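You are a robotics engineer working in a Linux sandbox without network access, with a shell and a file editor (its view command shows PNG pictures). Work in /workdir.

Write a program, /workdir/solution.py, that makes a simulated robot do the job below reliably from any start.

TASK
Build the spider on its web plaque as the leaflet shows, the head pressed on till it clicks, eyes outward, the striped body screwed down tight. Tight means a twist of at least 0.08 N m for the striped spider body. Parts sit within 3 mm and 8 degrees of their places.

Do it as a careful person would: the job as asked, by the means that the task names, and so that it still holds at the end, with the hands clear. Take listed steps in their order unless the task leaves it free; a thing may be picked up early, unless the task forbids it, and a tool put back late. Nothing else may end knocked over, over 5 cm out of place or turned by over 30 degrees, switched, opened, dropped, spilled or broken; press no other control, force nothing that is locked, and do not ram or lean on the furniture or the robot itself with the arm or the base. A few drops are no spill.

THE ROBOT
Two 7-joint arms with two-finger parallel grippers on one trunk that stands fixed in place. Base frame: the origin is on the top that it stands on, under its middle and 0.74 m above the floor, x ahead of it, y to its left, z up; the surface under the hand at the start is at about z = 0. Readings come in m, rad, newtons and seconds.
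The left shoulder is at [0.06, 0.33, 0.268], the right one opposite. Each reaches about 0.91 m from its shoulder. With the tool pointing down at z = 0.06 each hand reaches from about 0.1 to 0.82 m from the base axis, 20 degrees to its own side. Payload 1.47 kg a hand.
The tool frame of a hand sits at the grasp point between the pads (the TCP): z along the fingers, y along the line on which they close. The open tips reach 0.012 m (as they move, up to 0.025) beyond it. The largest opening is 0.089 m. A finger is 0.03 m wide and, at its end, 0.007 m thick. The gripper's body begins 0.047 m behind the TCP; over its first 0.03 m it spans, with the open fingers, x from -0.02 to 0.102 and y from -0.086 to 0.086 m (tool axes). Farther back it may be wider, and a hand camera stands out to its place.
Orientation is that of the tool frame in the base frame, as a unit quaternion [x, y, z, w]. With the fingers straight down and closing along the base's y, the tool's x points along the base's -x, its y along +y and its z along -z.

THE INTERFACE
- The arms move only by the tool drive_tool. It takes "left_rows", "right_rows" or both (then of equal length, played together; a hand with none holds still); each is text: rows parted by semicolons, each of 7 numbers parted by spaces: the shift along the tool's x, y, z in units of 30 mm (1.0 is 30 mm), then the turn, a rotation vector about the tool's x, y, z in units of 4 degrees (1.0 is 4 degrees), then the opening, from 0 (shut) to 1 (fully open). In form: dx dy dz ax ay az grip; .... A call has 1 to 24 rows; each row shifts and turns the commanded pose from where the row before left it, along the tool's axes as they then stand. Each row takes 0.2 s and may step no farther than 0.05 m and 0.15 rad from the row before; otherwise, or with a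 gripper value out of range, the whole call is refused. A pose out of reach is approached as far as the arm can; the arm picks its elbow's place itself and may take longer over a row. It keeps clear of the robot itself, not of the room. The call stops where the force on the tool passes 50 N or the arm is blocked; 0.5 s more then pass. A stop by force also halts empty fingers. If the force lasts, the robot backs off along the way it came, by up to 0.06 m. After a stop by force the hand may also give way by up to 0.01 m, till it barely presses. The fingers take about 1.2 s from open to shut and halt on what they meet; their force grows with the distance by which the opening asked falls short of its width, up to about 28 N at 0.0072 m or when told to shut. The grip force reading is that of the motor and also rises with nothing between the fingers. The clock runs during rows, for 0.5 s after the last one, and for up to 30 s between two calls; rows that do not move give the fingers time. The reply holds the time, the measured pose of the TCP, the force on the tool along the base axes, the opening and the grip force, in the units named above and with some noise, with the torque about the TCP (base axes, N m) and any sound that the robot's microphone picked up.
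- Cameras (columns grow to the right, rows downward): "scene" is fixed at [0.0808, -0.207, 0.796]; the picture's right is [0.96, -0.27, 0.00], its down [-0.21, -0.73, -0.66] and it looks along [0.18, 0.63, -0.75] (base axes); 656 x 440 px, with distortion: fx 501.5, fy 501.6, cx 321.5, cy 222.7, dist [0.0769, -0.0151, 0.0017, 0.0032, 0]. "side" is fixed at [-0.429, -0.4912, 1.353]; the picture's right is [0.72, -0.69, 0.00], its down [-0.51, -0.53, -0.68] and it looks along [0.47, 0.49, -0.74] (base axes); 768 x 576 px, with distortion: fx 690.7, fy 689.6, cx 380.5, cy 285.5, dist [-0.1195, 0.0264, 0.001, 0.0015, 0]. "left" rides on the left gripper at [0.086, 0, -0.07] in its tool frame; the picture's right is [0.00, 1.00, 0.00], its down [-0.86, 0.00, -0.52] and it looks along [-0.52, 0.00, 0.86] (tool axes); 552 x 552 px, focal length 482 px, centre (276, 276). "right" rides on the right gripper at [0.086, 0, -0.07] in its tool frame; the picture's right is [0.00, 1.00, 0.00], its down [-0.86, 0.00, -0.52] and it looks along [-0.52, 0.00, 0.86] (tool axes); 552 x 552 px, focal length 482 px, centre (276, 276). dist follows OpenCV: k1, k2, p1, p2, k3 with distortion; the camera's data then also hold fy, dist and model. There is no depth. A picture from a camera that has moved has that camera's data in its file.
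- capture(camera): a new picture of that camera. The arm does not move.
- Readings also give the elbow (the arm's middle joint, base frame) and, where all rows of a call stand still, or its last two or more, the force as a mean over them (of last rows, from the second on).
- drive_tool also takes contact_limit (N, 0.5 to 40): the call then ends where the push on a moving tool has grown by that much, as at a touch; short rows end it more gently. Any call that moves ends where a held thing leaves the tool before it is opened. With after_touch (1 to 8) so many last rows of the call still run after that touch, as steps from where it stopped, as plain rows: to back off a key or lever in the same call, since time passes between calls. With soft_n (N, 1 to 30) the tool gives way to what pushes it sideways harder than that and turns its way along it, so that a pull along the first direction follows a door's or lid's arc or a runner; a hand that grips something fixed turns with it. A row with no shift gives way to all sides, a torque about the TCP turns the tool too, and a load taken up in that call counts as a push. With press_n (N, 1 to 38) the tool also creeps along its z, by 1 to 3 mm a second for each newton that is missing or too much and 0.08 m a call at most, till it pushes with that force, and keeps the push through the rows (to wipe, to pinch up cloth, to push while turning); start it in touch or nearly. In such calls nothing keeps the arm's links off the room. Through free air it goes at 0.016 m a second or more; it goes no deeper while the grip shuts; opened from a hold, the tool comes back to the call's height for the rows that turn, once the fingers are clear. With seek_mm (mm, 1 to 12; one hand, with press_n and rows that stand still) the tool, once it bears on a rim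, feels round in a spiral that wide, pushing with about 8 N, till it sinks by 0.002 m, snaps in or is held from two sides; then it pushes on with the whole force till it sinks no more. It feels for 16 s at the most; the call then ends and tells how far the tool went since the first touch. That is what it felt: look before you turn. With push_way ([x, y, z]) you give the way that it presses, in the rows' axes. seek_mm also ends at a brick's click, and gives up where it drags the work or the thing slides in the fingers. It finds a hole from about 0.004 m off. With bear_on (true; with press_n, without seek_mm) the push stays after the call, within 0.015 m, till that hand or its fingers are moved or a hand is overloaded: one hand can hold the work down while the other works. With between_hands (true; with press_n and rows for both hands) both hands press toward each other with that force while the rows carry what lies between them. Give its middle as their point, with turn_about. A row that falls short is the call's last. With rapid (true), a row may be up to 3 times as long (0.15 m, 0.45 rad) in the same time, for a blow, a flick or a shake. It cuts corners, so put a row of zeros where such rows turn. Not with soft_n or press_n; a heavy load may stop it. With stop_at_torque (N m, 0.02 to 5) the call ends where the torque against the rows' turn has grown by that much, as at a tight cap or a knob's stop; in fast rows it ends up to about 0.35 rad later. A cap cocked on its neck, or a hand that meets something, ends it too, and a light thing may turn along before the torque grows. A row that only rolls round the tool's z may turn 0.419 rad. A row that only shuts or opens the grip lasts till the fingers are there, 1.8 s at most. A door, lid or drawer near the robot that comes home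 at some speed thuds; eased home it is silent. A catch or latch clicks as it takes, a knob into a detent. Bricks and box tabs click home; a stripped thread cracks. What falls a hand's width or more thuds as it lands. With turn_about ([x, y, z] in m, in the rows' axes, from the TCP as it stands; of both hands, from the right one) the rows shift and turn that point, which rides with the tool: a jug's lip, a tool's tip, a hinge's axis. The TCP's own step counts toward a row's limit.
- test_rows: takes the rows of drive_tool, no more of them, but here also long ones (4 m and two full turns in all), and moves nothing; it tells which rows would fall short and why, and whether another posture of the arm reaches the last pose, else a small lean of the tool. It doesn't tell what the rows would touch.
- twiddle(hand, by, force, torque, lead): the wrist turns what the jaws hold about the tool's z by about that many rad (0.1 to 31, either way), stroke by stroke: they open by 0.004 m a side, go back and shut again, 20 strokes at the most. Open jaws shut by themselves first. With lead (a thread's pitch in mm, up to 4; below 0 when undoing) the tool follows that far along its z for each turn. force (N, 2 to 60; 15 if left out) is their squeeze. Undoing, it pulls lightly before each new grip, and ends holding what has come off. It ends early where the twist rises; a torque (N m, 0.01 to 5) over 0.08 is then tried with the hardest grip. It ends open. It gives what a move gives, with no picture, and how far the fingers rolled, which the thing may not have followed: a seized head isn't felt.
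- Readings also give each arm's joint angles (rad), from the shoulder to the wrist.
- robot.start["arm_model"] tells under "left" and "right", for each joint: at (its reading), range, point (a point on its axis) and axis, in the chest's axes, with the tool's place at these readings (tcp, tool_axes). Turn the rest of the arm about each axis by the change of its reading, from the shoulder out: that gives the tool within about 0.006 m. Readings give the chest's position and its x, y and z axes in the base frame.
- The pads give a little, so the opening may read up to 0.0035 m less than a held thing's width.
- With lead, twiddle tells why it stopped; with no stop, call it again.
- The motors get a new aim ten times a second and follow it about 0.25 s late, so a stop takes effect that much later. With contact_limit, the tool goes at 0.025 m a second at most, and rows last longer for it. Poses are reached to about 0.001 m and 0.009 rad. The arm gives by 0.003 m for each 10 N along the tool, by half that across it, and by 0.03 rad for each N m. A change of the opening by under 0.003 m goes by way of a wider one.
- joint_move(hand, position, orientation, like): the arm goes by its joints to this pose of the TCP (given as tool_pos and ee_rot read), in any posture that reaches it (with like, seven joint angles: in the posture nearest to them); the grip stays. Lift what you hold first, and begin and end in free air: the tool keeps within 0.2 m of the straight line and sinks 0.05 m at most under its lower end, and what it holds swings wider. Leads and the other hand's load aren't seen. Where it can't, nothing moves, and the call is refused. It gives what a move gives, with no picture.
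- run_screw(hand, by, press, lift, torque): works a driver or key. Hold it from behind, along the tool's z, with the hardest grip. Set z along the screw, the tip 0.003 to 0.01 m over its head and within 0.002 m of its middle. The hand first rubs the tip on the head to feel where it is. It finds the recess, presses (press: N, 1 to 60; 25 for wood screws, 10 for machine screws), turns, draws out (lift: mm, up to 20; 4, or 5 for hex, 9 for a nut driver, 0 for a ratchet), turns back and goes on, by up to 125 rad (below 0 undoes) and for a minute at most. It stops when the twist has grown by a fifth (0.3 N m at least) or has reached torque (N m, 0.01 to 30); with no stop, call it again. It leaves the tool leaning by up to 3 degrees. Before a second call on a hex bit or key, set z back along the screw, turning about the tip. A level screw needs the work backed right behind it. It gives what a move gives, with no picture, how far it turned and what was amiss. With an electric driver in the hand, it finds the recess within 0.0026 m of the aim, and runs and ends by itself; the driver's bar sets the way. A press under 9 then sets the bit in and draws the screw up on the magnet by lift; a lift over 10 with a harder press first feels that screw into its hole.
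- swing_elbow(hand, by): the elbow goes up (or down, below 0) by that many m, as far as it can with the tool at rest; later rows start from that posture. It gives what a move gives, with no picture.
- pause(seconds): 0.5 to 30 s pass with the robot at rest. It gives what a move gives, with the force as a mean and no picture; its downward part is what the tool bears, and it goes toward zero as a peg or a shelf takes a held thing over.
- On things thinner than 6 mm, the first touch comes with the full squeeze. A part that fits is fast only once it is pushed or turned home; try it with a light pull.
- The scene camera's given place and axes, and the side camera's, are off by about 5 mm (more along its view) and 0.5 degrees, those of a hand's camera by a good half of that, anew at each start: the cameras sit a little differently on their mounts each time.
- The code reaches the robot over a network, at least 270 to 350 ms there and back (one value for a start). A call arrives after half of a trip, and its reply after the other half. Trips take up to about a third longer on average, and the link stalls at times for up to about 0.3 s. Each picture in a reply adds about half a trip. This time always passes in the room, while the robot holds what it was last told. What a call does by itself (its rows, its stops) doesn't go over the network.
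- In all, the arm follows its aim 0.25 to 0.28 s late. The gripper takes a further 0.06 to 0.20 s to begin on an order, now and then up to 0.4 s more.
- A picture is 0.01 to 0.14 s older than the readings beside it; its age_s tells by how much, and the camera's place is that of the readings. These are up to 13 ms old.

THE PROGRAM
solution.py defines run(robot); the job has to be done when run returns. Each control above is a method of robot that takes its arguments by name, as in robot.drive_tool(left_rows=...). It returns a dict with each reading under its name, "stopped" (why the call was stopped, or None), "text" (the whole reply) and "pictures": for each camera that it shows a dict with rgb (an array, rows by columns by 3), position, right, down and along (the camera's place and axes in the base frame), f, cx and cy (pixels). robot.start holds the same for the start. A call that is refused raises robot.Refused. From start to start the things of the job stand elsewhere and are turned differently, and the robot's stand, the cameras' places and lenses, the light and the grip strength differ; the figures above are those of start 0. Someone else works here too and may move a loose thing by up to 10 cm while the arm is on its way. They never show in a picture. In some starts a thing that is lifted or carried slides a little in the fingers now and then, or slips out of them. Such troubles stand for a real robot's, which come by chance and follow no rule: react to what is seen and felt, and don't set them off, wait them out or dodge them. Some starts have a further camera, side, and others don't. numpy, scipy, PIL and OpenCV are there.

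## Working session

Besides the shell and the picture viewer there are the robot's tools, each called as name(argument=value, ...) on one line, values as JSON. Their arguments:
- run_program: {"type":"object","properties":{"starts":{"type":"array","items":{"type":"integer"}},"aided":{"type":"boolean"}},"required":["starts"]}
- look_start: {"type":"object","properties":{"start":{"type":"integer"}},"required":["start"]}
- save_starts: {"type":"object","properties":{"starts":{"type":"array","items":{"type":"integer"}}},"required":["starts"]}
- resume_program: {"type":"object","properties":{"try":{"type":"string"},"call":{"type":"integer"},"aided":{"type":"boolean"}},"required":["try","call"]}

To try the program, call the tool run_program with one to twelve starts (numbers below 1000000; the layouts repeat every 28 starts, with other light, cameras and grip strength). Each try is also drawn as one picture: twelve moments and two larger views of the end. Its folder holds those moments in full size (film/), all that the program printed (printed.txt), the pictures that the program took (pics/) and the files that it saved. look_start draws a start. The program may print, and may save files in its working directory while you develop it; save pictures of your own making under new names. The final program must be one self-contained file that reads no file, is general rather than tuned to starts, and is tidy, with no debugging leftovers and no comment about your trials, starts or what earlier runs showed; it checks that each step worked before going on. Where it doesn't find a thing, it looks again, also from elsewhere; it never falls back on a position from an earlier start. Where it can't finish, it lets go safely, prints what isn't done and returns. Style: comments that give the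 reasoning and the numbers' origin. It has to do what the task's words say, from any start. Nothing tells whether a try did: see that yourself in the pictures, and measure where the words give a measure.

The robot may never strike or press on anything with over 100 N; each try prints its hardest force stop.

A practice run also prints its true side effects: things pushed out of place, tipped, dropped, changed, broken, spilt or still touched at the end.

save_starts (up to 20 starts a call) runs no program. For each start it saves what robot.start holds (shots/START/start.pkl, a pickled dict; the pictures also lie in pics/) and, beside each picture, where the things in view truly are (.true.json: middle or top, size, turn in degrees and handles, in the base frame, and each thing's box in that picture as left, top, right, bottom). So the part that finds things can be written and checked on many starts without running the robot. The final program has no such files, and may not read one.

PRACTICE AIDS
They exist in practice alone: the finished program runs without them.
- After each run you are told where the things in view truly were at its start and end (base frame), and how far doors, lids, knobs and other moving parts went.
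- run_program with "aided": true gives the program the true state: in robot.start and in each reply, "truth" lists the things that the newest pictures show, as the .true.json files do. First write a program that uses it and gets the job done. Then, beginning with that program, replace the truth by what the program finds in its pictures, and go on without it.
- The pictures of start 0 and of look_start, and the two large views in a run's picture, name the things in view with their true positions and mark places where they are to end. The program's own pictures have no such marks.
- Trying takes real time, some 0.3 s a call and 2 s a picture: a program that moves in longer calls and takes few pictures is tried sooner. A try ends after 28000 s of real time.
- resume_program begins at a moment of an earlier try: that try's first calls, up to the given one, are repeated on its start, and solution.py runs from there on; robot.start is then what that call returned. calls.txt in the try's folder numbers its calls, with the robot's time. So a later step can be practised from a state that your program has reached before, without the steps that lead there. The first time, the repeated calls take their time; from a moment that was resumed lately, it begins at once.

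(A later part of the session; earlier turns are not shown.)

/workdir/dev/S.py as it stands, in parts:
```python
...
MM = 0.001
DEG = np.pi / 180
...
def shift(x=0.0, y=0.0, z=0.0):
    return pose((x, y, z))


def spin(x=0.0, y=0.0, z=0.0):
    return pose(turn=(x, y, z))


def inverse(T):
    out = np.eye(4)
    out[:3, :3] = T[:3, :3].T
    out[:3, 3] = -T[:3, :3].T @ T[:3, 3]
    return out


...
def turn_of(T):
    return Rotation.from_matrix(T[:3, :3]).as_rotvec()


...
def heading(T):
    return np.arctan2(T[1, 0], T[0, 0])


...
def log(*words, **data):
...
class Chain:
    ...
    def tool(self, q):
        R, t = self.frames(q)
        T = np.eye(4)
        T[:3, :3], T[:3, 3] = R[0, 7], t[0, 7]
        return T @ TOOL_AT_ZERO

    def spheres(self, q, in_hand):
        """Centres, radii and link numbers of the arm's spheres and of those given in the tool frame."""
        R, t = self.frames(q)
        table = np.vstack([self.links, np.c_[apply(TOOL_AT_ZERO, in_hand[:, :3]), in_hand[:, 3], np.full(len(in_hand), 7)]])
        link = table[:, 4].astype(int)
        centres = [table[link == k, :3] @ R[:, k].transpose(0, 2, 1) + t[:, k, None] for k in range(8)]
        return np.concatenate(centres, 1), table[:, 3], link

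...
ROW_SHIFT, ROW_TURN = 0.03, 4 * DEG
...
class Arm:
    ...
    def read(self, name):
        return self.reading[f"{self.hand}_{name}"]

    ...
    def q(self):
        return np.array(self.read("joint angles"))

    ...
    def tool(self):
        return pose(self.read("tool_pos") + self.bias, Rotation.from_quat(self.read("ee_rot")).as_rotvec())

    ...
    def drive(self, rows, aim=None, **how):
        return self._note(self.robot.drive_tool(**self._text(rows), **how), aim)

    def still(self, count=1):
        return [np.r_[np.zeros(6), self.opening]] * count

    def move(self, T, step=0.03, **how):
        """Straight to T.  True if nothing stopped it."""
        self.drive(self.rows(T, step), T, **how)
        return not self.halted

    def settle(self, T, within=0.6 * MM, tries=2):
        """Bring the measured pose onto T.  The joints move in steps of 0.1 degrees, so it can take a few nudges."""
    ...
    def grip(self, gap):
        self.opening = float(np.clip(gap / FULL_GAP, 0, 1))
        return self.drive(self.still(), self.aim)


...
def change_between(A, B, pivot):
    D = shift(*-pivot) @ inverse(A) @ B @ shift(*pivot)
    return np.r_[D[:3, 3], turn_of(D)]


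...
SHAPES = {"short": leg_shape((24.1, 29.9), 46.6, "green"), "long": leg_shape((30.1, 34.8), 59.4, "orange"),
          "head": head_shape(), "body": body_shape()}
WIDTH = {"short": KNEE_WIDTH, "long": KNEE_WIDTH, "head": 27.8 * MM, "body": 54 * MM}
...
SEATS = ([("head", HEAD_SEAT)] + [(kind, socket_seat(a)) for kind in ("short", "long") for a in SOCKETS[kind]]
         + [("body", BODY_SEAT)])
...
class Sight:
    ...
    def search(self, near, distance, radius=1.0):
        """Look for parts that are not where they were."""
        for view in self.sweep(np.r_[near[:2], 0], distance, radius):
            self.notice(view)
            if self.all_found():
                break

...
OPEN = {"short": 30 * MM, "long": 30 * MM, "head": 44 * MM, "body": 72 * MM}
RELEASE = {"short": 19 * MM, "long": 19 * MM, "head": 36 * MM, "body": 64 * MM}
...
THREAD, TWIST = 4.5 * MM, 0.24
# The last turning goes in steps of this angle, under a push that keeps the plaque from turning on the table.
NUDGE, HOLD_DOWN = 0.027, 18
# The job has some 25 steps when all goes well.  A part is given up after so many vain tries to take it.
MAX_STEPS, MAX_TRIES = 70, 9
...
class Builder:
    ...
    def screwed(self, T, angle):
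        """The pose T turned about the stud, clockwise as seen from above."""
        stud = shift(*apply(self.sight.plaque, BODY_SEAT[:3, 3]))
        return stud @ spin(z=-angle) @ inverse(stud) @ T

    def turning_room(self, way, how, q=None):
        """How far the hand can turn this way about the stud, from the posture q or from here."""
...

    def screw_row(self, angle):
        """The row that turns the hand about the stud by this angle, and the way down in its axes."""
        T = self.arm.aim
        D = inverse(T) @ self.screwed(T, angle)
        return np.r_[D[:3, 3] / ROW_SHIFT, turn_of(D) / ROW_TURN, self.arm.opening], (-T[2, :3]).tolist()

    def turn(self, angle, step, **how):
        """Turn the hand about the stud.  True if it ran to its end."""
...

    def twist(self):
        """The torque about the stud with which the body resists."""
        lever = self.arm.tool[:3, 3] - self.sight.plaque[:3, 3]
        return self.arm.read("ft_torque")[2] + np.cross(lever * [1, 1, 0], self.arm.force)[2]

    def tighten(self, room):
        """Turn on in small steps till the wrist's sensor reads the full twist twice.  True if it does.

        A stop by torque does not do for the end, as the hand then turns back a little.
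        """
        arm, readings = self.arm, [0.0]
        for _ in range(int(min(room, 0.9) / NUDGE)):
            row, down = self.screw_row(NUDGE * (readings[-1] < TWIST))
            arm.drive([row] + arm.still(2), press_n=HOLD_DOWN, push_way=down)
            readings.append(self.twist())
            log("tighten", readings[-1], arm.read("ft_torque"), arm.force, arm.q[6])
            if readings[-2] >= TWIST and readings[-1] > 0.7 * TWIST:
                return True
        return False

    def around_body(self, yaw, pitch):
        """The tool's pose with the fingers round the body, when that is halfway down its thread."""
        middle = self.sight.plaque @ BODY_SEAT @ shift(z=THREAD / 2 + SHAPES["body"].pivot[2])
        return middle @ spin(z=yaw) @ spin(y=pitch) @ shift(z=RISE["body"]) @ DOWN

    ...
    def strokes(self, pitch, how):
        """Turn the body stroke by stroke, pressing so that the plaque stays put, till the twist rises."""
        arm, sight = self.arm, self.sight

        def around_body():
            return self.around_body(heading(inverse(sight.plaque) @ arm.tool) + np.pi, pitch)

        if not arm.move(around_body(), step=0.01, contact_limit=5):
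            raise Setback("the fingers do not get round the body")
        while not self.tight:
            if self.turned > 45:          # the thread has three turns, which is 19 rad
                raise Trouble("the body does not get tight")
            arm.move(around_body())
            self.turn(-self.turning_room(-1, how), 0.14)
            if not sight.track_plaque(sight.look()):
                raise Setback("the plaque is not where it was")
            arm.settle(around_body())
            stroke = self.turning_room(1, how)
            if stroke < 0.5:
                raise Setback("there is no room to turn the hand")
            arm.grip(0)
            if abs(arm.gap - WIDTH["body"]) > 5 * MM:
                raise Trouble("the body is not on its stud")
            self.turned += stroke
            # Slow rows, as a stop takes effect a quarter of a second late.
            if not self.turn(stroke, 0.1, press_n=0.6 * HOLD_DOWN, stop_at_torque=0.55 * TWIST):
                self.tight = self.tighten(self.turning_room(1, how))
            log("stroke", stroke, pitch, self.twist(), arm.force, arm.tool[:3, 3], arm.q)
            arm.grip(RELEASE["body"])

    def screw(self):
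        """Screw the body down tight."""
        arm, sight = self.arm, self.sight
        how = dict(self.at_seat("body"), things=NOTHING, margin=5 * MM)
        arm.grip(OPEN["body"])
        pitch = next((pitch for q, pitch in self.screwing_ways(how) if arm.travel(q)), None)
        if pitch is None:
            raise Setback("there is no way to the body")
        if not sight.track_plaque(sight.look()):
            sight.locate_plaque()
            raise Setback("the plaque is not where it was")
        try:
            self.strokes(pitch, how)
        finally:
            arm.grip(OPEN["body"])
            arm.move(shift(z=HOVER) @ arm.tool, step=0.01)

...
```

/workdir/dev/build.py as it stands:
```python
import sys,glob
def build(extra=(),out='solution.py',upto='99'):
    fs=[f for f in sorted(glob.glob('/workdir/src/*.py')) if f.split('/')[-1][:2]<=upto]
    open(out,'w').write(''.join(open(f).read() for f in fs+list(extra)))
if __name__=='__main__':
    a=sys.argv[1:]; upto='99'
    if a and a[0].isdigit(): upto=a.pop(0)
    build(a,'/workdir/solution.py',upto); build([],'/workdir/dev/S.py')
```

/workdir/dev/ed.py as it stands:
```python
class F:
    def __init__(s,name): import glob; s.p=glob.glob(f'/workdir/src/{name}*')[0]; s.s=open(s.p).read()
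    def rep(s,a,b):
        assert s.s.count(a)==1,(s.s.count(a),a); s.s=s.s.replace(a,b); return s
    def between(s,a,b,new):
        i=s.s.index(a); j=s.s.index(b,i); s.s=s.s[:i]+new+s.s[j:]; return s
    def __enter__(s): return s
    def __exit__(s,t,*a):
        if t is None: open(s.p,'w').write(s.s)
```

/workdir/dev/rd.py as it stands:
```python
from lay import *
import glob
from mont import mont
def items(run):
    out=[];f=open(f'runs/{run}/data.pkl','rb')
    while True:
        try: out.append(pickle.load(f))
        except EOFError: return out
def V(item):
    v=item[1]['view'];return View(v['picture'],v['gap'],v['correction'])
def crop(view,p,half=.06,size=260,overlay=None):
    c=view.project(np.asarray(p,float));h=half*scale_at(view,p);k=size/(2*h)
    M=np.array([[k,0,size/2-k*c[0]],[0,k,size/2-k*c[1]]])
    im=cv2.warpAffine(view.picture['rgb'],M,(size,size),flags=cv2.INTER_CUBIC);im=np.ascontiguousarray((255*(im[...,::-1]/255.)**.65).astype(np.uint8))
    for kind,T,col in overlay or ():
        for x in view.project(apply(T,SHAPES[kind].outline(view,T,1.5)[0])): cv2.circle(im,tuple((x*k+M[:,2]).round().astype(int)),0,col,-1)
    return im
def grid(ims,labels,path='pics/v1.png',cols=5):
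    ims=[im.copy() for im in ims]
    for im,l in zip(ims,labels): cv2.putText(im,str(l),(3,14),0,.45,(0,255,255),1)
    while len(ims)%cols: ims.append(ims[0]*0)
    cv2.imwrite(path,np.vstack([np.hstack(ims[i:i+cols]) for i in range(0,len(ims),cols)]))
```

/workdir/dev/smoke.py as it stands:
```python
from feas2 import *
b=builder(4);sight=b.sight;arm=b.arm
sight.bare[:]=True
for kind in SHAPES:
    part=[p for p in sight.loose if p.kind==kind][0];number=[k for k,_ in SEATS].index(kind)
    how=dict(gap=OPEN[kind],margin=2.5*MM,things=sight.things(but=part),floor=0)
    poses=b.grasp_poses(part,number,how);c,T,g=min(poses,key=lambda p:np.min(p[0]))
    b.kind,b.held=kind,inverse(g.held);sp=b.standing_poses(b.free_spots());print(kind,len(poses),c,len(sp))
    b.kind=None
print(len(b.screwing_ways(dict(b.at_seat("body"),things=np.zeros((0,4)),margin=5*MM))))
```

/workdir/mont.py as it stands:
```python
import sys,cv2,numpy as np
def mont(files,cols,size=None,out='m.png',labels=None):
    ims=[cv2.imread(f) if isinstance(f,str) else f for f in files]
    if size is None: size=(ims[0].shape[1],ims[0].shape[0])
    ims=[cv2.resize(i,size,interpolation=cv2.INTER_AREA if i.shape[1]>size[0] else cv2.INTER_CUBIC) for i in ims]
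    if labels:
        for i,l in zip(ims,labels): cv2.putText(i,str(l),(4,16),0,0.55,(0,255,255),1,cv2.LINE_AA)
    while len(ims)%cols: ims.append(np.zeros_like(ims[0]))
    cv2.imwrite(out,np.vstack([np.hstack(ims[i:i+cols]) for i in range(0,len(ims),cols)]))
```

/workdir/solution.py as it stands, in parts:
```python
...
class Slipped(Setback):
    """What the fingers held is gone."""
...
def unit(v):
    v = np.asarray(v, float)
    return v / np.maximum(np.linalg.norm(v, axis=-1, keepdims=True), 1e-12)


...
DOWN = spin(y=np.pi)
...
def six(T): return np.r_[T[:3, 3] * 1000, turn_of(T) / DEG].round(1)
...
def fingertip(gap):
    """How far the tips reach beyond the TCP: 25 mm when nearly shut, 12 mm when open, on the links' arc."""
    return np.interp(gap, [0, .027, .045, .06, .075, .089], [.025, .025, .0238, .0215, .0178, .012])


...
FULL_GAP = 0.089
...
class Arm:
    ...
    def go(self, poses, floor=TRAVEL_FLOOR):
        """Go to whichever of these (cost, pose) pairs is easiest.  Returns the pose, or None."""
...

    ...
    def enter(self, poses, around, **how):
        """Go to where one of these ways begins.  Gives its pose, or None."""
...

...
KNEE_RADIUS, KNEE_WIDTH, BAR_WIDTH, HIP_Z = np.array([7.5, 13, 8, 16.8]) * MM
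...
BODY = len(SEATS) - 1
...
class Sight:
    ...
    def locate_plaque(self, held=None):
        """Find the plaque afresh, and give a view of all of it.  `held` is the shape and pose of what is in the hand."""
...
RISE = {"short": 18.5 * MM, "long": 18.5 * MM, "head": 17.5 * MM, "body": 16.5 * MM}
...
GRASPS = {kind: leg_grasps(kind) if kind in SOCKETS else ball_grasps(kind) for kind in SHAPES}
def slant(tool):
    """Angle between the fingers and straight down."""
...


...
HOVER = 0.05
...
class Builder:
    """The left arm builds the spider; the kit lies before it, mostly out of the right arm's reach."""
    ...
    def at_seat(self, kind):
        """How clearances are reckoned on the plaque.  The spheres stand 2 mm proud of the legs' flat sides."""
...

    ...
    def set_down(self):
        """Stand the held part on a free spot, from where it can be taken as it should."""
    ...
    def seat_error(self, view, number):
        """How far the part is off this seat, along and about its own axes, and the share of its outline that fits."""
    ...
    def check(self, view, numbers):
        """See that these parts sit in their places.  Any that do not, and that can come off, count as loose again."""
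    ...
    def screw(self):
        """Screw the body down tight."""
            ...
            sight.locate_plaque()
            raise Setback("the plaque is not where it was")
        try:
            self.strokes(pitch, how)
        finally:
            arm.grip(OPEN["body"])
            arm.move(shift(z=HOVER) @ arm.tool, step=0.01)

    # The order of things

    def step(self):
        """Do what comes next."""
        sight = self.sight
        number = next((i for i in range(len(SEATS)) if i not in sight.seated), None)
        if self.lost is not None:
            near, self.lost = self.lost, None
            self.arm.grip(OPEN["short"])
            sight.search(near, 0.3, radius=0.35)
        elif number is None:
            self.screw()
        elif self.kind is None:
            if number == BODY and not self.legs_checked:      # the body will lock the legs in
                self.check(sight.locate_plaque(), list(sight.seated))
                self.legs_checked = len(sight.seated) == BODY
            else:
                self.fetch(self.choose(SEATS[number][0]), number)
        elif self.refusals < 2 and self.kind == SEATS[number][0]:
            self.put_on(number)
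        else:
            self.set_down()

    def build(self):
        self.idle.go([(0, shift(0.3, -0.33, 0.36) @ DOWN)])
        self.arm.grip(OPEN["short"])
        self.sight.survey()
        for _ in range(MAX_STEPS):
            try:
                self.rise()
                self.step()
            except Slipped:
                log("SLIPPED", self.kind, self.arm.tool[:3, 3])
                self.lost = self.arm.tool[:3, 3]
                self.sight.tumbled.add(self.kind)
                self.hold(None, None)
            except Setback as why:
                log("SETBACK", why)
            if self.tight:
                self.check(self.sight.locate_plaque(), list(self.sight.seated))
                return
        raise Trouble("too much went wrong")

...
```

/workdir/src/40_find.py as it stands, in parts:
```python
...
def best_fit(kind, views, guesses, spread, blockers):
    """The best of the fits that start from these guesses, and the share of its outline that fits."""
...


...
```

```bash
cd /workdir && cat > dev/t23.py <<'EOF'
from rd import *
import re
for run in sys.argv[1:]:
    it=items(run);print('==',run);on=False
    L=open(f'runs/{run}/log.txt').read().splitlines()
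    k=max(i for i,l in enumerate(L) if 'pushed' in l)
    for l in L[k:]:
        m=re.search(r'\[(\d+)\] track .*\] ([\d.]+)',l)
        if m:
            d=it[int(m[1])][1];v=V(it[int(m[1])])
            print('   plaque',(d['plaque'][:2,3]*1000).round(1),round(heading(d['plaque'])/DEG,1),'share',m[2],'tool',(v.tool[:3,3]*1000).round(1),round(heading(v.tool)/DEG))
        elif 'stroke' in l or 'SETB' in l: print(l[:150])
        elif 'check 0' in l: break
EOF
python3 dev/t23.py 029_start63 029_start76 031_start79 029_start56
```

```text
== 029_start63
   plaque [323.4 300. ] -167.8 share 0.939 tool [323.  299.6 118.4] -77
   plaque [323.3 300.3] -167.7 share 0.943 tool [323.9 299.8  68.7] -180
 1204 stroke 4.8 0.0 0.02 [-3.3  3.8 10.3] [0.324 0.3   0.067] [ 0.192 -0.387 -0.091  2.951 -0.073  0.578 -1.482]
   plaque [324.  299.9] -167.8 share 0.939 tool [322.7 299.4  64.5] -180
 1253 stroke 4.8 0.0 0.01 [ 3.2 -4.  10. ] [0.325 0.298 0.068] [ 0.227 -0.387 -0.138  2.948 -0.079  0.578 -1.492]
   plaque [324.3 302.9] -165.7 share 0.075 tool [319.2 302.1  62.8] -180
 1277 SETBACK the plaque is not where it was
   plaque [324.9 297.6] -169.0 share 0.045 tool [323.6 299.7 119.3] 102
   plaque [313.1 300.6] -162.8 share 0.936 tool [324.  314.4 198.5] 90
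 1293 SETBACK the plaque is not where it was
   plaque [313.5 300.6] -162.8 share 0.94 tool [313.4 300.  118.4] 48
   plaque [313.2 300.6] -162.8 share 0.925 tool [313.  300.4  68.7] 168
 1346 stroke 4.8 0.0 0.009 [-2.2 -4.   8.7] [0.314 0.301 0.067] [ 0.48  -0.468 -0.459  2.978 -0.358  0.613 -1.513]
   plaque [314.4 300.9] -162.9 share 0.891 tool [313.8 301.7  66.3] 168
 1413 stroke 4.8 0.0 0.481 [-6.2 -2.1 16.5] [0.316 0.302 0.067] [ 0.433 -0.443 -0.407  2.967 -0.286  0.609 -1.506]
   plaque [315.6 302.3] -162.7 share 0.963 tool [314.4 286.4 198.6] -90
   plaque [315.6 302.3] -162.7 share 0.972 tool [314.4 286.4 198.6] -90
== 029_start76
   plaque [329.2 209.6] 179.8 share 0.933 tool [328.8 209.3 118.7] 120
   plaque [329.4 209.7] 179.8 share 0.9 tool [330.2 209.2  69. ] 137
 1221 stroke 4.2 0.0 0.031 [2.3 4.4 8.5] [0.333 0.207 0.067] [ 0.888 -0.29  -0.515  2.841 -0.278  0.56  -1.18 ]
   plaque [331.9 206.9] 179.6 share 0.872 tool [326.2 208.8  64.6] 137
 1275 stroke 4.8 0.0 0.017 [ 1.9  3.5 10.2] [0.333 0.206 0.068] [ 0.857 -0.272 -0.478  2.827 -0.208  0.571 -1.833]
   plaque [331.5 204.5] 179.5 share 0.894 tool [329.1 207.5  63.4] 137
 1324 stroke 4.8 0.0 0.004 [ 3.3 -4.   9.2] [0.331 0.204 0.068] [ 0.794 -0.262 -0.4    2.82  -0.155  0.586 -1.868]
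   plaque [326.  204.4] 179.2 share 0.076 tool [325.5 208.6  62.8] 137
 1349 SETBACK the plaque is not where it was
   plaque [329.8 204.9] 179.6 share 0.096 tool [332.  204.5 119.5] 59
   plaque [322.9 207.8] -177.1 share 0.945 tool [345. 212. 199.] 30
 1363 SETBACK the plaque is not where it was
   plaque [323.5 207.3] -177.1 share 0.939 tool [323.1 207.3 118.7] 3
   plaque [323.7 207.6] -177.1 share 0.94 tool [322.4 207.5  67.6] 140
 1414 stroke 4.8 0.0 0.043 [-3.3  3.7 10.3] [0.324 0.208 0.068] [ 0.703 -0.295 -0.302  2.862 -0.164  0.565 -1.794]
   plaque [324.4 207.3] -177.1 share 0.883 tool [322.9 207.4  64.9] 141
 1468 stroke 4.8 0.0 0.291 [-6.9 -0.1 18.2] [0.325 0.207 0.068] [ 0.096 -0.291  0.377  2.855  0.206  0.571  1.705]
   plaque [324.5 208.2] -176.6 share 0.932 tool [337.7 213.6 199.2] 30
   plaque [324.5 208.2] -176.6 share 0.932 tool [337.7 213.6 199.2] 30
== 031_start79
   plaque [327.1 475.9] 86.4 share 0.96 tool [326.8 476.5 119.2] 116
   plaque [327.1 476. ] 86.4 share 0.924 tool [327.1 475.8  68.8] -175
 1000 stroke 4.8 0.0 0.03 [-2.4 -0.9  9.6] [0.328 0.476 0.068] [-0.03  -0.264 -0.518  2.817 -0.246  0.565 -1.895]
   plaque [328.1 476.2] 86.4 share 0.915 tool [327.1 475.2  64.7] -175
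 1041 stroke 4.8 0.0 0.029 [-0.2 -0.7 10.7] [0.329 0.476 0.068] [-0.023 -0.264 -0.524  2.815 -0.241  0.569 -1.897]
   plaque [328.5 475.6] 86.3 share 0.917 tool [326.1 475.   63.9] -175
 1084 stroke 4.8 0.0 0.052 [2.3 4.1 9.2] [0.329 0.475 0.068] [-0.026 -0.272 -0.52   2.822 -0.25   0.564 -1.88 ]
   plaque [327.6 474.1] 86.1 share 0.062 tool [323.6 472.9  62.3] -175
 1106 SETBACK the plaque is not where it was
   plaque [326.  471.6] 87.2 share 0.166 tool [328.8 476.  118.8] 116
   plaque [326.  469.2] 88.6 share 0.944 tool [328.8 489.7 199. ] 90
 1118 SETBACK the plaque is not where it was
   plaque [325.8 469.9] 88.6 share 0.954 tool [325.5 469.4 118.8] 59
   plaque [325.9 469.8] 88.6 share 0.928 tool [325.1 469.4  68.4] -164
 1176 stroke 4.8 0.0 0.342 [-6.5 -3.  18.1] [0.327 0.471 0.068] [-0.164 -0.257 -0.358  2.824 -0.154  0.571 -1.573]
   plaque [326.5 470.2] 89.0 share 0.927 tool [338.3 462.4 199. ] -30
   plaque [326.5 470.2] 89.0 share 0.927 tool [338.3 462.4 199. ] -30
== 029_start56
   plaque [352.6 331. ] -176.6 share 0.932 tool [352.  331.3 118.8] 123
   plaque [352.6 330.9] -176.6 share 0.906 tool [352.9 331.2  68.5] 158
 1145 stroke 4.8 0.0 0.028 [-6.3  5.  10.8] [0.354 0.331 0.067] [ 0.538 -0.318 -0.6    2.848 -0.335  0.585 -1.803]
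   plaque [353.2 330.7] -176.7 share 0.922 tool [352.6 329.1  66.1] 158
 1193 stroke 4.8 0.0 0.004 [-0.1  1.6 12.2] [0.356 0.329 0.067] [ 0.452 -0.298 -0.506  2.85  -0.253  0.564 -1.871]
   plaque [355.2 329.6] -177.1 share 0.885 tool [349.5 330.8  63.9] 158
 1249 stroke 4.8 0.0 0.049 [ 0.4 -6.3 12.8] [0.349 0.331 0.068] [ 0.398 -0.307 -0.457  2.857 -0.208  0.588 -1.92 ]
   plaque [352.5 329.8] -177.8 share 0.051 tool [351.5 331.8  63. ] 158
 1270 SETBACK the plaque is not where it was
   plaque [347.5 331. ] -177.9 share 0.681 tool [355.5 330.3 118.2] 93
   plaque [347.7 330.8] -178.0 share 0.901 tool [347.7 331.2  68.9] 162
 1317 stroke 4.8 0.0 0.051 [-2.8 -1.3 10.6] [0.348 0.331 0.068] [ 0.368 -0.318 -0.422  2.871 -0.229  0.572 -1.817]
   plaque [348.5 330.9] -178.0 share 0.901 tool [347.1 331.7  64.8] 162
 1367 stroke 4.8 0.0 0.377 [-5.2 -2.4 18. ] [0.351 0.329 0.069] [-0.333 -0.3    0.375  2.854  0.204  0.588  2.253]
   plaque [349.1 330.5] -178.1 share 0.96 tool [349.4 346.1 199. ] 90
   plaque [349.1 330.5] -178.1 share 0.96 tool [349.4 346.1 199. ] 90
```

```bash
cd /workdir/dev && cat > e1.py <<'EOF'
from ed import *
with F('70') as f:
    f.rep('''# The last turning goes in steps of this angle, under a push that keeps the plaque from turning on the table.
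NUDGE, HOLD_DOWN = 0.027, 18
''','''# The last turning goes in steps of this angle, under a push that keeps the plaque from turning on the table.  Much
# more of a push would make the pads of a weak grip slide down the body.
NUDGE, HOLD_DOWN = 0.027, 14
''')
    f.between('''    def screw_row(self, angle):''','''    def twist(self):''','''    def turn(self, pitch, angle, step, rest=0, **how):
        """Turn the hand, which is round the body, about the stud; then rest for some rows.  True if it ran to its end."""
        T, count = self.around_body(0, pitch), max(int(np.ceil(abs(angle) / step - 1e-6)), 1)
        D = inverse(T) @ self.screwed(T, angle / count)
        rows = [np.r_[D[:3, 3] / ROW_SHIFT, turn_of(D) / ROW_TURN, self.arm.opening]] * count + self.arm.still(rest)
        if "press_n" in how:
            how["push_way"] = (-T[2, :3]).tolist()
        for first in range(0, len(rows), 24):
            self.arm.drive(rows[first:first + 24], **how)
            if self.arm.halted:
                return False
        return True

''')
    f.rep('''    def tighten(self, room):''','''    def tighten(self, pitch, room):''')
    f.rep('''        arm, readings = self.arm, [0.0]
        for _ in range(int(min(room, 0.9) / NUDGE)):
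            row, down = self.screw_row(NUDGE * (readings[-1] < TWIST))
            arm.drive([row] + arm.still(2), press_n=HOLD_DOWN, push_way=down)
            readings.append(self.twist())
            log("tighten", readings[-1], arm.read("ft_torque"), arm.force, arm.q[6])
            if readings[-2] >= TWIST and readings[-1] > 0.7 * TWIST:
                return True
''','''        arm, readings = self.arm, [0.0]
        for _ in range(int(min(room, 0.9) / NUDGE)):
            self.turn(pitch, NUDGE * (readings[-1] < TWIST), NUDGE, rest=2, press_n=HOLD_DOWN)
            readings.append(self.twist())
            log("tighten", readings[-1], arm.read("ft_torque"), arm.force, arm.q[6], arm.tool[2, 3])
            if arm.tool[2, 3] < self.around_body(0, pitch)[2, 3] - 5 * MM:
                break                     # the fingers have slid down toward the legs, and have to take hold anew
            if readings[-2] >= TWIST and readings[-1] > 0.7 * TWIST:
                return True
''')
    f.rep('''            arm.move(around_body())
            self.turn(-self.turning_room(-1, how), 0.14)
''','''            self.turn(pitch, -self.turning_room(-1, how), 0.14)
''')
    f.rep('''            if not self.turn(stroke, 0.1, press_n=0.6 * HOLD_DOWN, stop_at_torque=0.55 * TWIST):
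                self.tight = self.tighten(self.turning_room(1, how))
''','''            if not self.turn(pitch, stroke, 0.1, press_n=0.7 * HOLD_DOWN, stop_at_torque=0.55 * TWIST):
                self.tight = self.tighten(pitch, self.turning_room(1, how))
''')
    f.rep('''arm.tool[:3, 3], arm.q)
            arm.grip(RELEASE["body"])
''','''arm.tool[:3, 3], arm.q)
            # Once it lets go the hand springs down by some mm, and there wide fingers would push the knees outward.
            arm.grip(WIDTH["body"] + 4 * MM)
            arm.settle(around_body(), tries=1)
            arm.grip(RELEASE["body"])
''')
    f.rep('''        finally:
            arm.grip(OPEN["body"])
''','''        finally:
            arm.grip(RELEASE["body"])
''')
EOF
python3 e1.py && cd .. && python3 dev/build.py && python3 dev/smoke.py 2>&1 | tail -2; grep -n "screw_row" src/*.py; cat dev/x_drop.py; grep -n "heard" runs/031_start99/calls.txt | head; head -5 runs/031_start99/calls.txt
```

```text
body 463 [0.34  5.074] 72
3


# ---- practice harness: drops each part once
SEATS = [SEATS[0], SEATS[1], SEATS[5], SEATS[9]]
BODY = 3
MAX_STEPS = 60
_put_on = Builder.put_on
_dropped = set()
def _dropping(self, number):
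    if number in _dropped:
        return _put_on(self, number)
    _dropped.add(number)
    arm = self.arm
    rng = np.random.default_rng(int(abs(self.sight.correction[0, 3]) * 1e8) + number)
    for _ in range(20):
        f = rng.uniform(0.1, 1.0)
        at = (1 - f) * arm.tool[:3, 3] + f * self.sight.plaque[:3, 3]
        at[2] = rng.uniform(0.1, 0.17)
        T = shift(*at) @ spin(*rng.normal(0, .25, 2)) @ spin(z=heading(arm.tool) + np.pi) @ DOWN
        if arm.go([(0, T)]) is not None:
            break
    log("DROP", self.kind, at)
    kind = self.kind
    for p in self.sight.loose:
        if p.kind == kind and p.share > 0.45:
            p.failed += [np.eye(4)] * 30
    arm.least_gap = -np.inf
    arm.opening = min(1.0, (arm.gap + 0.012) / FULL_GAP)
    d = rng.normal(0, 0.12, 2)
    arm.drive([np.r_[d, 0, 0, 0, 0, arm.opening]] * 4)
    raise Slipped("dropped")
Builder.put_on = _dropping
Builder.screw = lambda self: setattr(self, "tight", True)
Sight.wanted = lambda self, kind: (4 if kind in SOCKETS else 1) - sum(SEATS[i][0] == kind for i in self.seated)
1 2.7 s joint_move
2 4.6 s drive_tool
3 6.7 s joint_move
4 7.0 s capture
5 9.6 s joint_move
```

```bash
cd /workdir && grep -n "def best_fit" -A14 src/40_find.py; cat > dev/t24.py <<'EOF'
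from rd import *
it=items('031_start99')
for n,num in ((121,1),(123,1),(88,1),(129,4),(92,3),(94,4)):
    v=V(it[n]);pl=it[n-1][1]['plaque'];kind,seat=SEATS[num]
    seated=it[n-1][1]['seated'];others=[(SHAPES[SEATS[i][0]],pl@SEATS[i][1]) for i in seated if i!=num]
    foot=shift(SHAPES[kind].spheres[-2,0]+.002)
    for a in (0,4,8,12):
        G=pl@seat@foot@spin(y=a*DEG)@inverse(foot)
        T,sh=best_fit(kind,[v],[G],[.0015]*3+[.03,.03,.1],others)
        print(n,a,(change_between(pl@seat,T,SHAPES[kind].pivot)*np.r_[[1000]*3,[1/DEG]*3]).round(1),round(sh,2))
EOF
python3 dev/t24.py
```

```text
218:def best_fit(kind, views, guesses, spread, blockers):
219-    """The best of the fits that start from these guesses, and the share of its outline that fits."""
220-    scale = scale_at(views[-1], apply(guesses[0], SHAPES[kind].pivot))
221-    first = float(np.clip((2 if kind == "body" else 3.5) * MM * scale, 4, 12))
222-    return max((fit(SHAPES[kind], views, T, spread, (first, first * 0.6, 3, 2), blockers=blockers) for T in guesses),
223-               key=lambda found: found[1])
224-
225-
226-def rests_flat(kind, T):
227-    """Whether a part stands, or a leg lies on its side.  One end on a holder's plate makes a leg slope by 5 degrees."""
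228-    return lean(T) < 6.5 * DEG or kind in SOCKETS and abs(T[2, 1]) > np.cos(12 * DEG)
229-
230-
231-def likeliest(kind, fits):
232-    """The best of these poses and shares of a loose part; a pose in which it would need a prop has to fit better."""
121 0 [ 2.9 -1.5 -0.2  0.9 -0.1  0.6] 0.62
121 4 [ 3.1 -1.7  1.3  1.1  4.7  0.7] 0.61
121 8 [ 3.3 -1.7  2.8  1.1  8.7  0.9] 0.64
121 12 [ 3.6 -1.7  4.6  1.  10.   0.8] 0.64
123 0 [ 1.2 -0.7 -0.9  3.7  4.8 -0.7] 0.62
123 4 [ 1.9 -1.4  0.5  3.8  6.7  0.6] 0.67
123 8 [ 2.8 -1.9  2.2  3.4  8.4  1.2] 0.69
123 12 [ 3.8 -0.9  4.8  2.7 10.7 -3.6] 0.39
88 0 [-0.   0.3 -0.6  0.5  1.  -0.4] 0.88
88 4 [ 0.2  0.   0.8  0.7  2.  -0.3] 0.88
88 8 [ 2.6 -0.5  3.1  1.   8.2  0.7] 0.65
88 12 [ 4.8 -0.8  4.2  1.3 12.2  1.2] 0.53
129 0 [ 0.3  0.4  0.2 -0.1 -0.5  1.2] 0.79
129 4 [ 1.7  0.4  1.4 -0.2  4.   1.1] 0.65
129 8 [ 3.7  0.4  2.5 -0.1  8.   0.9] 0.48
129 12 [ 6.9  0.5  4.1 -0.1 12.   1. ] 0.4
92 0 [-0.4 -0.6 -0.1 -0.2  0.6 -0.6] 0.7
92 4 [ 0.2 -0.3  1.2 -0.2  2.8 -1.1] 0.61
92 8 [ 4.3 -0.1  2.5 -0.8  8.9 -1.5] 0.53
92 12 [ 5.3  0.1  3.6 -0.6 11.7 -2.4] 0.47
94 0 [ 0.   0.4 -0.1 -0.4 -0.   0.4] 0.67
94 4 [ 3.4  0.5  1.6 -1.3  3.2  0.3] 0.72
94 8 [ 4.6  0.5  2.7 -1.5  7.7 -0.5] 0.74
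94 12 [ 5.7  0.7  3.4 -1.6 12.3 -0.7] 0.67
```

```bash
cd /workdir && grep -H -B2 "SLIPPED" runs/02[5-9]_*/log.txt runs/031_*/log.txt | grep -E "SLIPPED|shut|reply" | cut -c1-260 | sed 's/runs\///; s/\/log.txt//' | grep -v DROP | tail -50
```

```text
025_start0:  331 SLIPPED short [0.32  0.3   0.144]
025_start0-  467 shut 0.013 [ 0.3  0.1  0.5 -0.2 -0.3  0.2] [1.  0.2 0. ]
025_start0:  474 SLIPPED long [0.429 0.34  0.156]
025_start13-  226 shut 0.028 [ 0.1 -0.1  0.5 -0.1  0.   0.1] [1.1 0.5 1.2]
025_start13:  232 SLIPPED head [0.35  0.381 0.113]
025_start13-  672   reply 422.2 None heard: thud [0.228 0.446 0.156] [0.  0.3 0.1] 0.025 [-0.83 -0.82 -0.16  2.92  0.27  1.21  1.8 ]
025_start13:  672 SLIPPED short [0.228 0.446 0.156]
025_start2-  276   reply 181.5 None heard: thud [0.343 0.176 0.157] [0.5 0.2 0.4] 0.039 [ 0.5  -0.67  0.04  2.96 -0.14  0.51 -2.84]
025_start2:  276 SLIPPED head [0.343 0.176 0.157]
025_start4-  184   reply 121.1 None heard: thud [0.327 0.17  0.148] [ 0.4 -0.1 -0.4] 0.041 [ 0.61 -0.51 -0.09  2.78 -0.03  0.78 -2.58]
025_start4:  184 SLIPPED head [0.327 0.17  0.148]
025_start4- 1212   reply 902.4 None heard: thud [0.297 0.187 0.16 ] [-1.  -0.3 -0.1] 0.025 [ 0.48 -0.7   0.26  2.87 -0.12  0.88  2.11]
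025_start4: 1212 SLIPPED short [0.297 0.187 0.16 ]
025_start7-  109   reply 61.0 None heard: thud [0.342 0.388 0.146] [-0.3 -0.9  0. ] 0.04 [-0.22 -0.69  0.01  2.93  0.04  0.73  1.19]
025_start7:  109 SLIPPED head [0.342 0.388 0.146]
025_start9-  173   reply 112.6 None heard: thud [0.418 0.168 0.152] [ 0.2 -0.3  0.2] 0.039 [-0.2  -0.07  0.56  2.31  0.18  1.03  0.39]
025_start9:  173 SLIPPED head [0.418 0.168 0.152]
025_start9-  648 shut 0.013 [-0.9  0.3  1.1 -0.2  0.   0. ] [ 0.3 -0.2 -0.7]
025_start9:  666 SLIPPED short [0.289 0.336 0.157]
026_start32:  401 SLIPPED head [0.283 0.216 0.055]
026_start39-  194 shut 0.028 [ 0.6  0.9 -0.3  0.3  0.1  0.2] [ 0.   0.3 -0.3]
026_start39-  203   reply 83.3 stopped (left hand): the held thing left the tool; the commanded pose is now the measured one heard: thud|stopped (left hand): the held thing left the tool; the commanded pose is now the measured one [0.351 0.308 0.1
026_start39:  203 SLIPPED head [0.351 0.308 0.138]
026_start39-  888 shut 0.013 [ 0.4  0.   0.9 -0.1  0.2 -0.2] [ 0.  -0.2  0.9]
026_start39-  893   reply 581.3 stopped (left hand): the held thing left the tool; the commanded pose is now the measured one stopped (left hand): the held thing left the tool; the commanded pose is now the measured one [0.426 0.272 0.111] [-0.3 -
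026_start39:  893 SLIPPED short [0.426 0.272 0.111]
029_start56-  284 shut 0.014 [-0.   0.9 -0.9  0.  -0.1  0. ] [-0.3  0.2  0.6]
029_start56-  299   reply 128.0 None heard: thud [0.344 0.276 0.158] [-1.3  0.4 -0.4] 0.006 [ 0.22 -0.56 -0.03  2.76 -0.02  0.93  1.63]
029_start56:  299 SLIPPED short [0.344 0.276 0.158]
029_start65-  580 shut 0.013 [ 0.4  0.1  0.3 -0.1  0.1  0.2] [-1.1 -0.3  0.2]
029_start65:  582 SLIPPED short [0.477 0.389 0.098]
029_start65-  723 shut 0.013 [-0.1 -0.3  1.1  0.2  0.1  0.2] [0.4 0.1 0.7]
029_start65-  735   reply 363.5 stopped (left hand): the held thing left the tool; the commanded pose is now the measured one heard: thud|stopped (left hand): the held thing left the tool; the commanded pose is now the measured one [0.227 0.19  0.
029_start65:  735 SLIPPED short [0.227 0.19  0.157]
029_start76-  344 shut 0.013 [ 1.  -0.1  0.6 -0.1  0.1 -0.2] [ 0.  -0.2  1. ]
029_start76-  353   reply 156.8 stopped (left hand): the held thing left the tool; the commanded pose is now the measured one stopped (left hand): the held thing left the tool; the commanded pose is now the measured one [0.391 0.167 0.143] [ 0.2 -
029_start76:  353 SLIPPED short [0.391 0.167 0.143]
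031_start77-  350 shut 0.013 [-0.2  0.6  0.7 -0.1 -0.   0.3] [ 0.6 -0.1  0. ]
031_start77-  358   reply 182.6 stopped (left hand): the held thing left the tool; the commanded pose is now the measured one stopped (left hand): the held thing left the tool; the commanded pose is now the measured one [0.352 0.16  0.155] [ 0.6 -
031_start77:  358 SLIPPED short [0.352 0.16  0.155]
031_start78-  346   reply 174.6 stopped in row 2 (left hand): the held thing left the tool; the commanded pose is now the measured one stopped in row 2 (left hand): the held thing left the tool; the commanded pose is now the measured one [0.3   0.
031_start78:  346 SLIPPED short [0.3   0.13  0.073]
031_start79-  686 shut 0.013 [ 0.4 -0.8 -0.4  0.2  0.   0.1] [-0.3 -0.1 -0.2]
031_start79-  695   reply 415.7 stopped (left hand): the held thing left the tool; the commanded pose is now the measured one stopped (left hand): the held thing left the tool; the commanded pose is now the measured one [0.222 0.616 0.135] [ 0.7 -
031_start79:  695 SLIPPED long [0.222 0.616 0.135]
031_start85-  557 shut 0.013 [-0.5 -0.2  0.2 -0.3 -0.2  0. ] [-0.1  0.   1. ]
031_start85-  564   reply 350.5 stopped (left hand): the held thing left the tool; the commanded pose is now the measured one stopped (left hand): the held thing left the tool; the commanded pose is now the measured one [0.269 0.231 0.134] [ 0.5 -
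031_start85:  564 SLIPPED long [0.269 0.231 0.134]
031_start85-  590 shut 0.015 [ 0.5 -0.2 -0.1  0.2 -0.1 -0.2] [ 0.   0.8 -0.1]
031_start85:  593 SLIPPED long [0.245 0.265 0.085]
```

```bash
cd /workdir/dev && cat > e1.py <<'EOF'
from ed import *
with F('70') as f:
    f.rep('''    # The order of things
''','''    def press_home(self, number):
        """Push a leg back into its socket by the knee, with the fingers shut."""
        arm, (kind, seat) = self.arm, SEATS[number]
        arm.grip(0)
        # The tips stop 4 mm short of the knee's top.
        short = shift(z=RISE[kind] - fingertip(0) - KNEE_RADIUS - 4 * MM)
        poses = [self.sight.plaque @ seat @ grasp.held @ short for grasp in GRASPS[kind] if grasp.direct]
        T = arm.enter([(4 * slant(T), T) for T in poses], over, **dict(self.at_seat(kind), gap=0))
        if T is not None:
            arm.move(T, step=0.01, contact_limit=3)
            arm.drive(arm.still(12), press_n=10, push_way=(-T[2, :3]).tolist())
            log("pressed home", number, six(inverse(T) @ arm.tool), arm.force)
            arm.move(shift(z=HOVER) @ arm.tool, step=0.01)

    def finish(self):
        """Press home any leg that the turning fingers have tipped, and see that everything sits in its place."""
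        for _ in range(2):
            view = self.sight.locate_plaque()
            tipped = [n for n in range(1, BODY) if np.linalg.norm(self.seat_error(view, n)[0][:3]) > 1.8 * MM]
            if not tipped:
                break
            for number in tipped:
                self.press_home(number)
        else:
            view = self.sight.locate_plaque()
        self.check(view, list(self.sight.seated))

    # The order of things
''')
    f.rep('''        elif number is None:
            self.screw()
''','''        elif self.tight:
            self.finish()
            return True
        elif number is None:
            self.screw()
''')
    f.rep('''        """Do what comes next."""''','''        """Do what comes next.  True once the job is done."""''')
    f.rep('''        else:
            self.set_down()

''','''        else:
            self.set_down()
        return False

''')
    f.rep('''                self.step()
''','''                if self.step():
                    return
''')
    f.rep('''            if self.tight:
                self.check(self.sight.locate_plaque(), list(self.sight.seated))
                return
''','')
EOF
python3 e1.py && cat > x_drop2.py <<'EOF'


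# ---- practice harness: drops the head and the body once each, and tips legs after the screwing
_put_on = Builder.put_on
_dropped = set()
def _dropping(self, number):
    if number in _dropped or number not in (0, BODY):
        return _put_on(self, number)
    _dropped.add(number)
    arm = self.arm
    rng = np.random.default_rng(int(abs(self.sight.correction[0, 3]) * 1e8) + number)
    for _ in range(20):
        f = rng.uniform(0.0, 0.9)
        at = (1 - f) * arm.tool[:3, 3] + f * self.sight.plaque[:3, 3]
        at[2] = 0.08 + 0.08 * f ** 0.5 + rng.uniform(-0.01, 0.01)
        T = shift(*at) @ spin(*rng.normal(0, .12, 2)) @ spin(z=heading(arm.tool) + np.pi) @ DOWN
        if arm.go([(0, T)], floor=0.03) is not None:
            break
    log("DROP", self.kind, at)
    arm.least_gap = -np.inf
    arm.opening = min(1.0, (arm.gap + 0.012) / FULL_GAP)
    d = unit(np.r_[(self.sight.plaque[:3, 3] - at)[:2], 0]) @ arm.tool[:3, :3] * 0.4
    arm.drive([np.r_[d, 0, 0, 0, arm.opening]] * 4)
    raise Slipped("dropped")
Builder.put_on = _dropping
EOF
cd .. && python3 dev/build.py 99 dev/x_drop2.py && python3 dev/smoke.py | tail -1; tail -30 solution.py | head -8; cat dev/build.py
```

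```text
3
        print("The spider is built and its body is tight.")
    except (Trouble, robot.Refused) as why:
        missing = [NAMES[kind] for i, (kind, _) in enumerate(SEATS) if i not in builder.sight.seated]
        print(f"Not done: {why}.  Not in place: {', '.join(missing) or 'nothing'}.  The body is {'' if builder.tight else 'not '}tight.")
    builder.withdraw()


# ---- practice harness: drops the head and the body once each, and tips legs after the screwing
import sys,glob
def build(extra=(),out='solution.py',upto='99'):
    fs=[f for f in sorted(glob.glob('/workdir/src/*.py')) if f.split('/')[-1][:2]<=upto]
    open(out,'w').write(''.join(open(f).read() for f in fs+list(extra)))
if __name__=='__main__':
    a=sys.argv[1:]; upto='99'
    if a and a[0].isdigit(): upto=a.pop(0)
    build(a,'/workdir/solution.py',upto); build([],'/workdir/dev/S.py')
```

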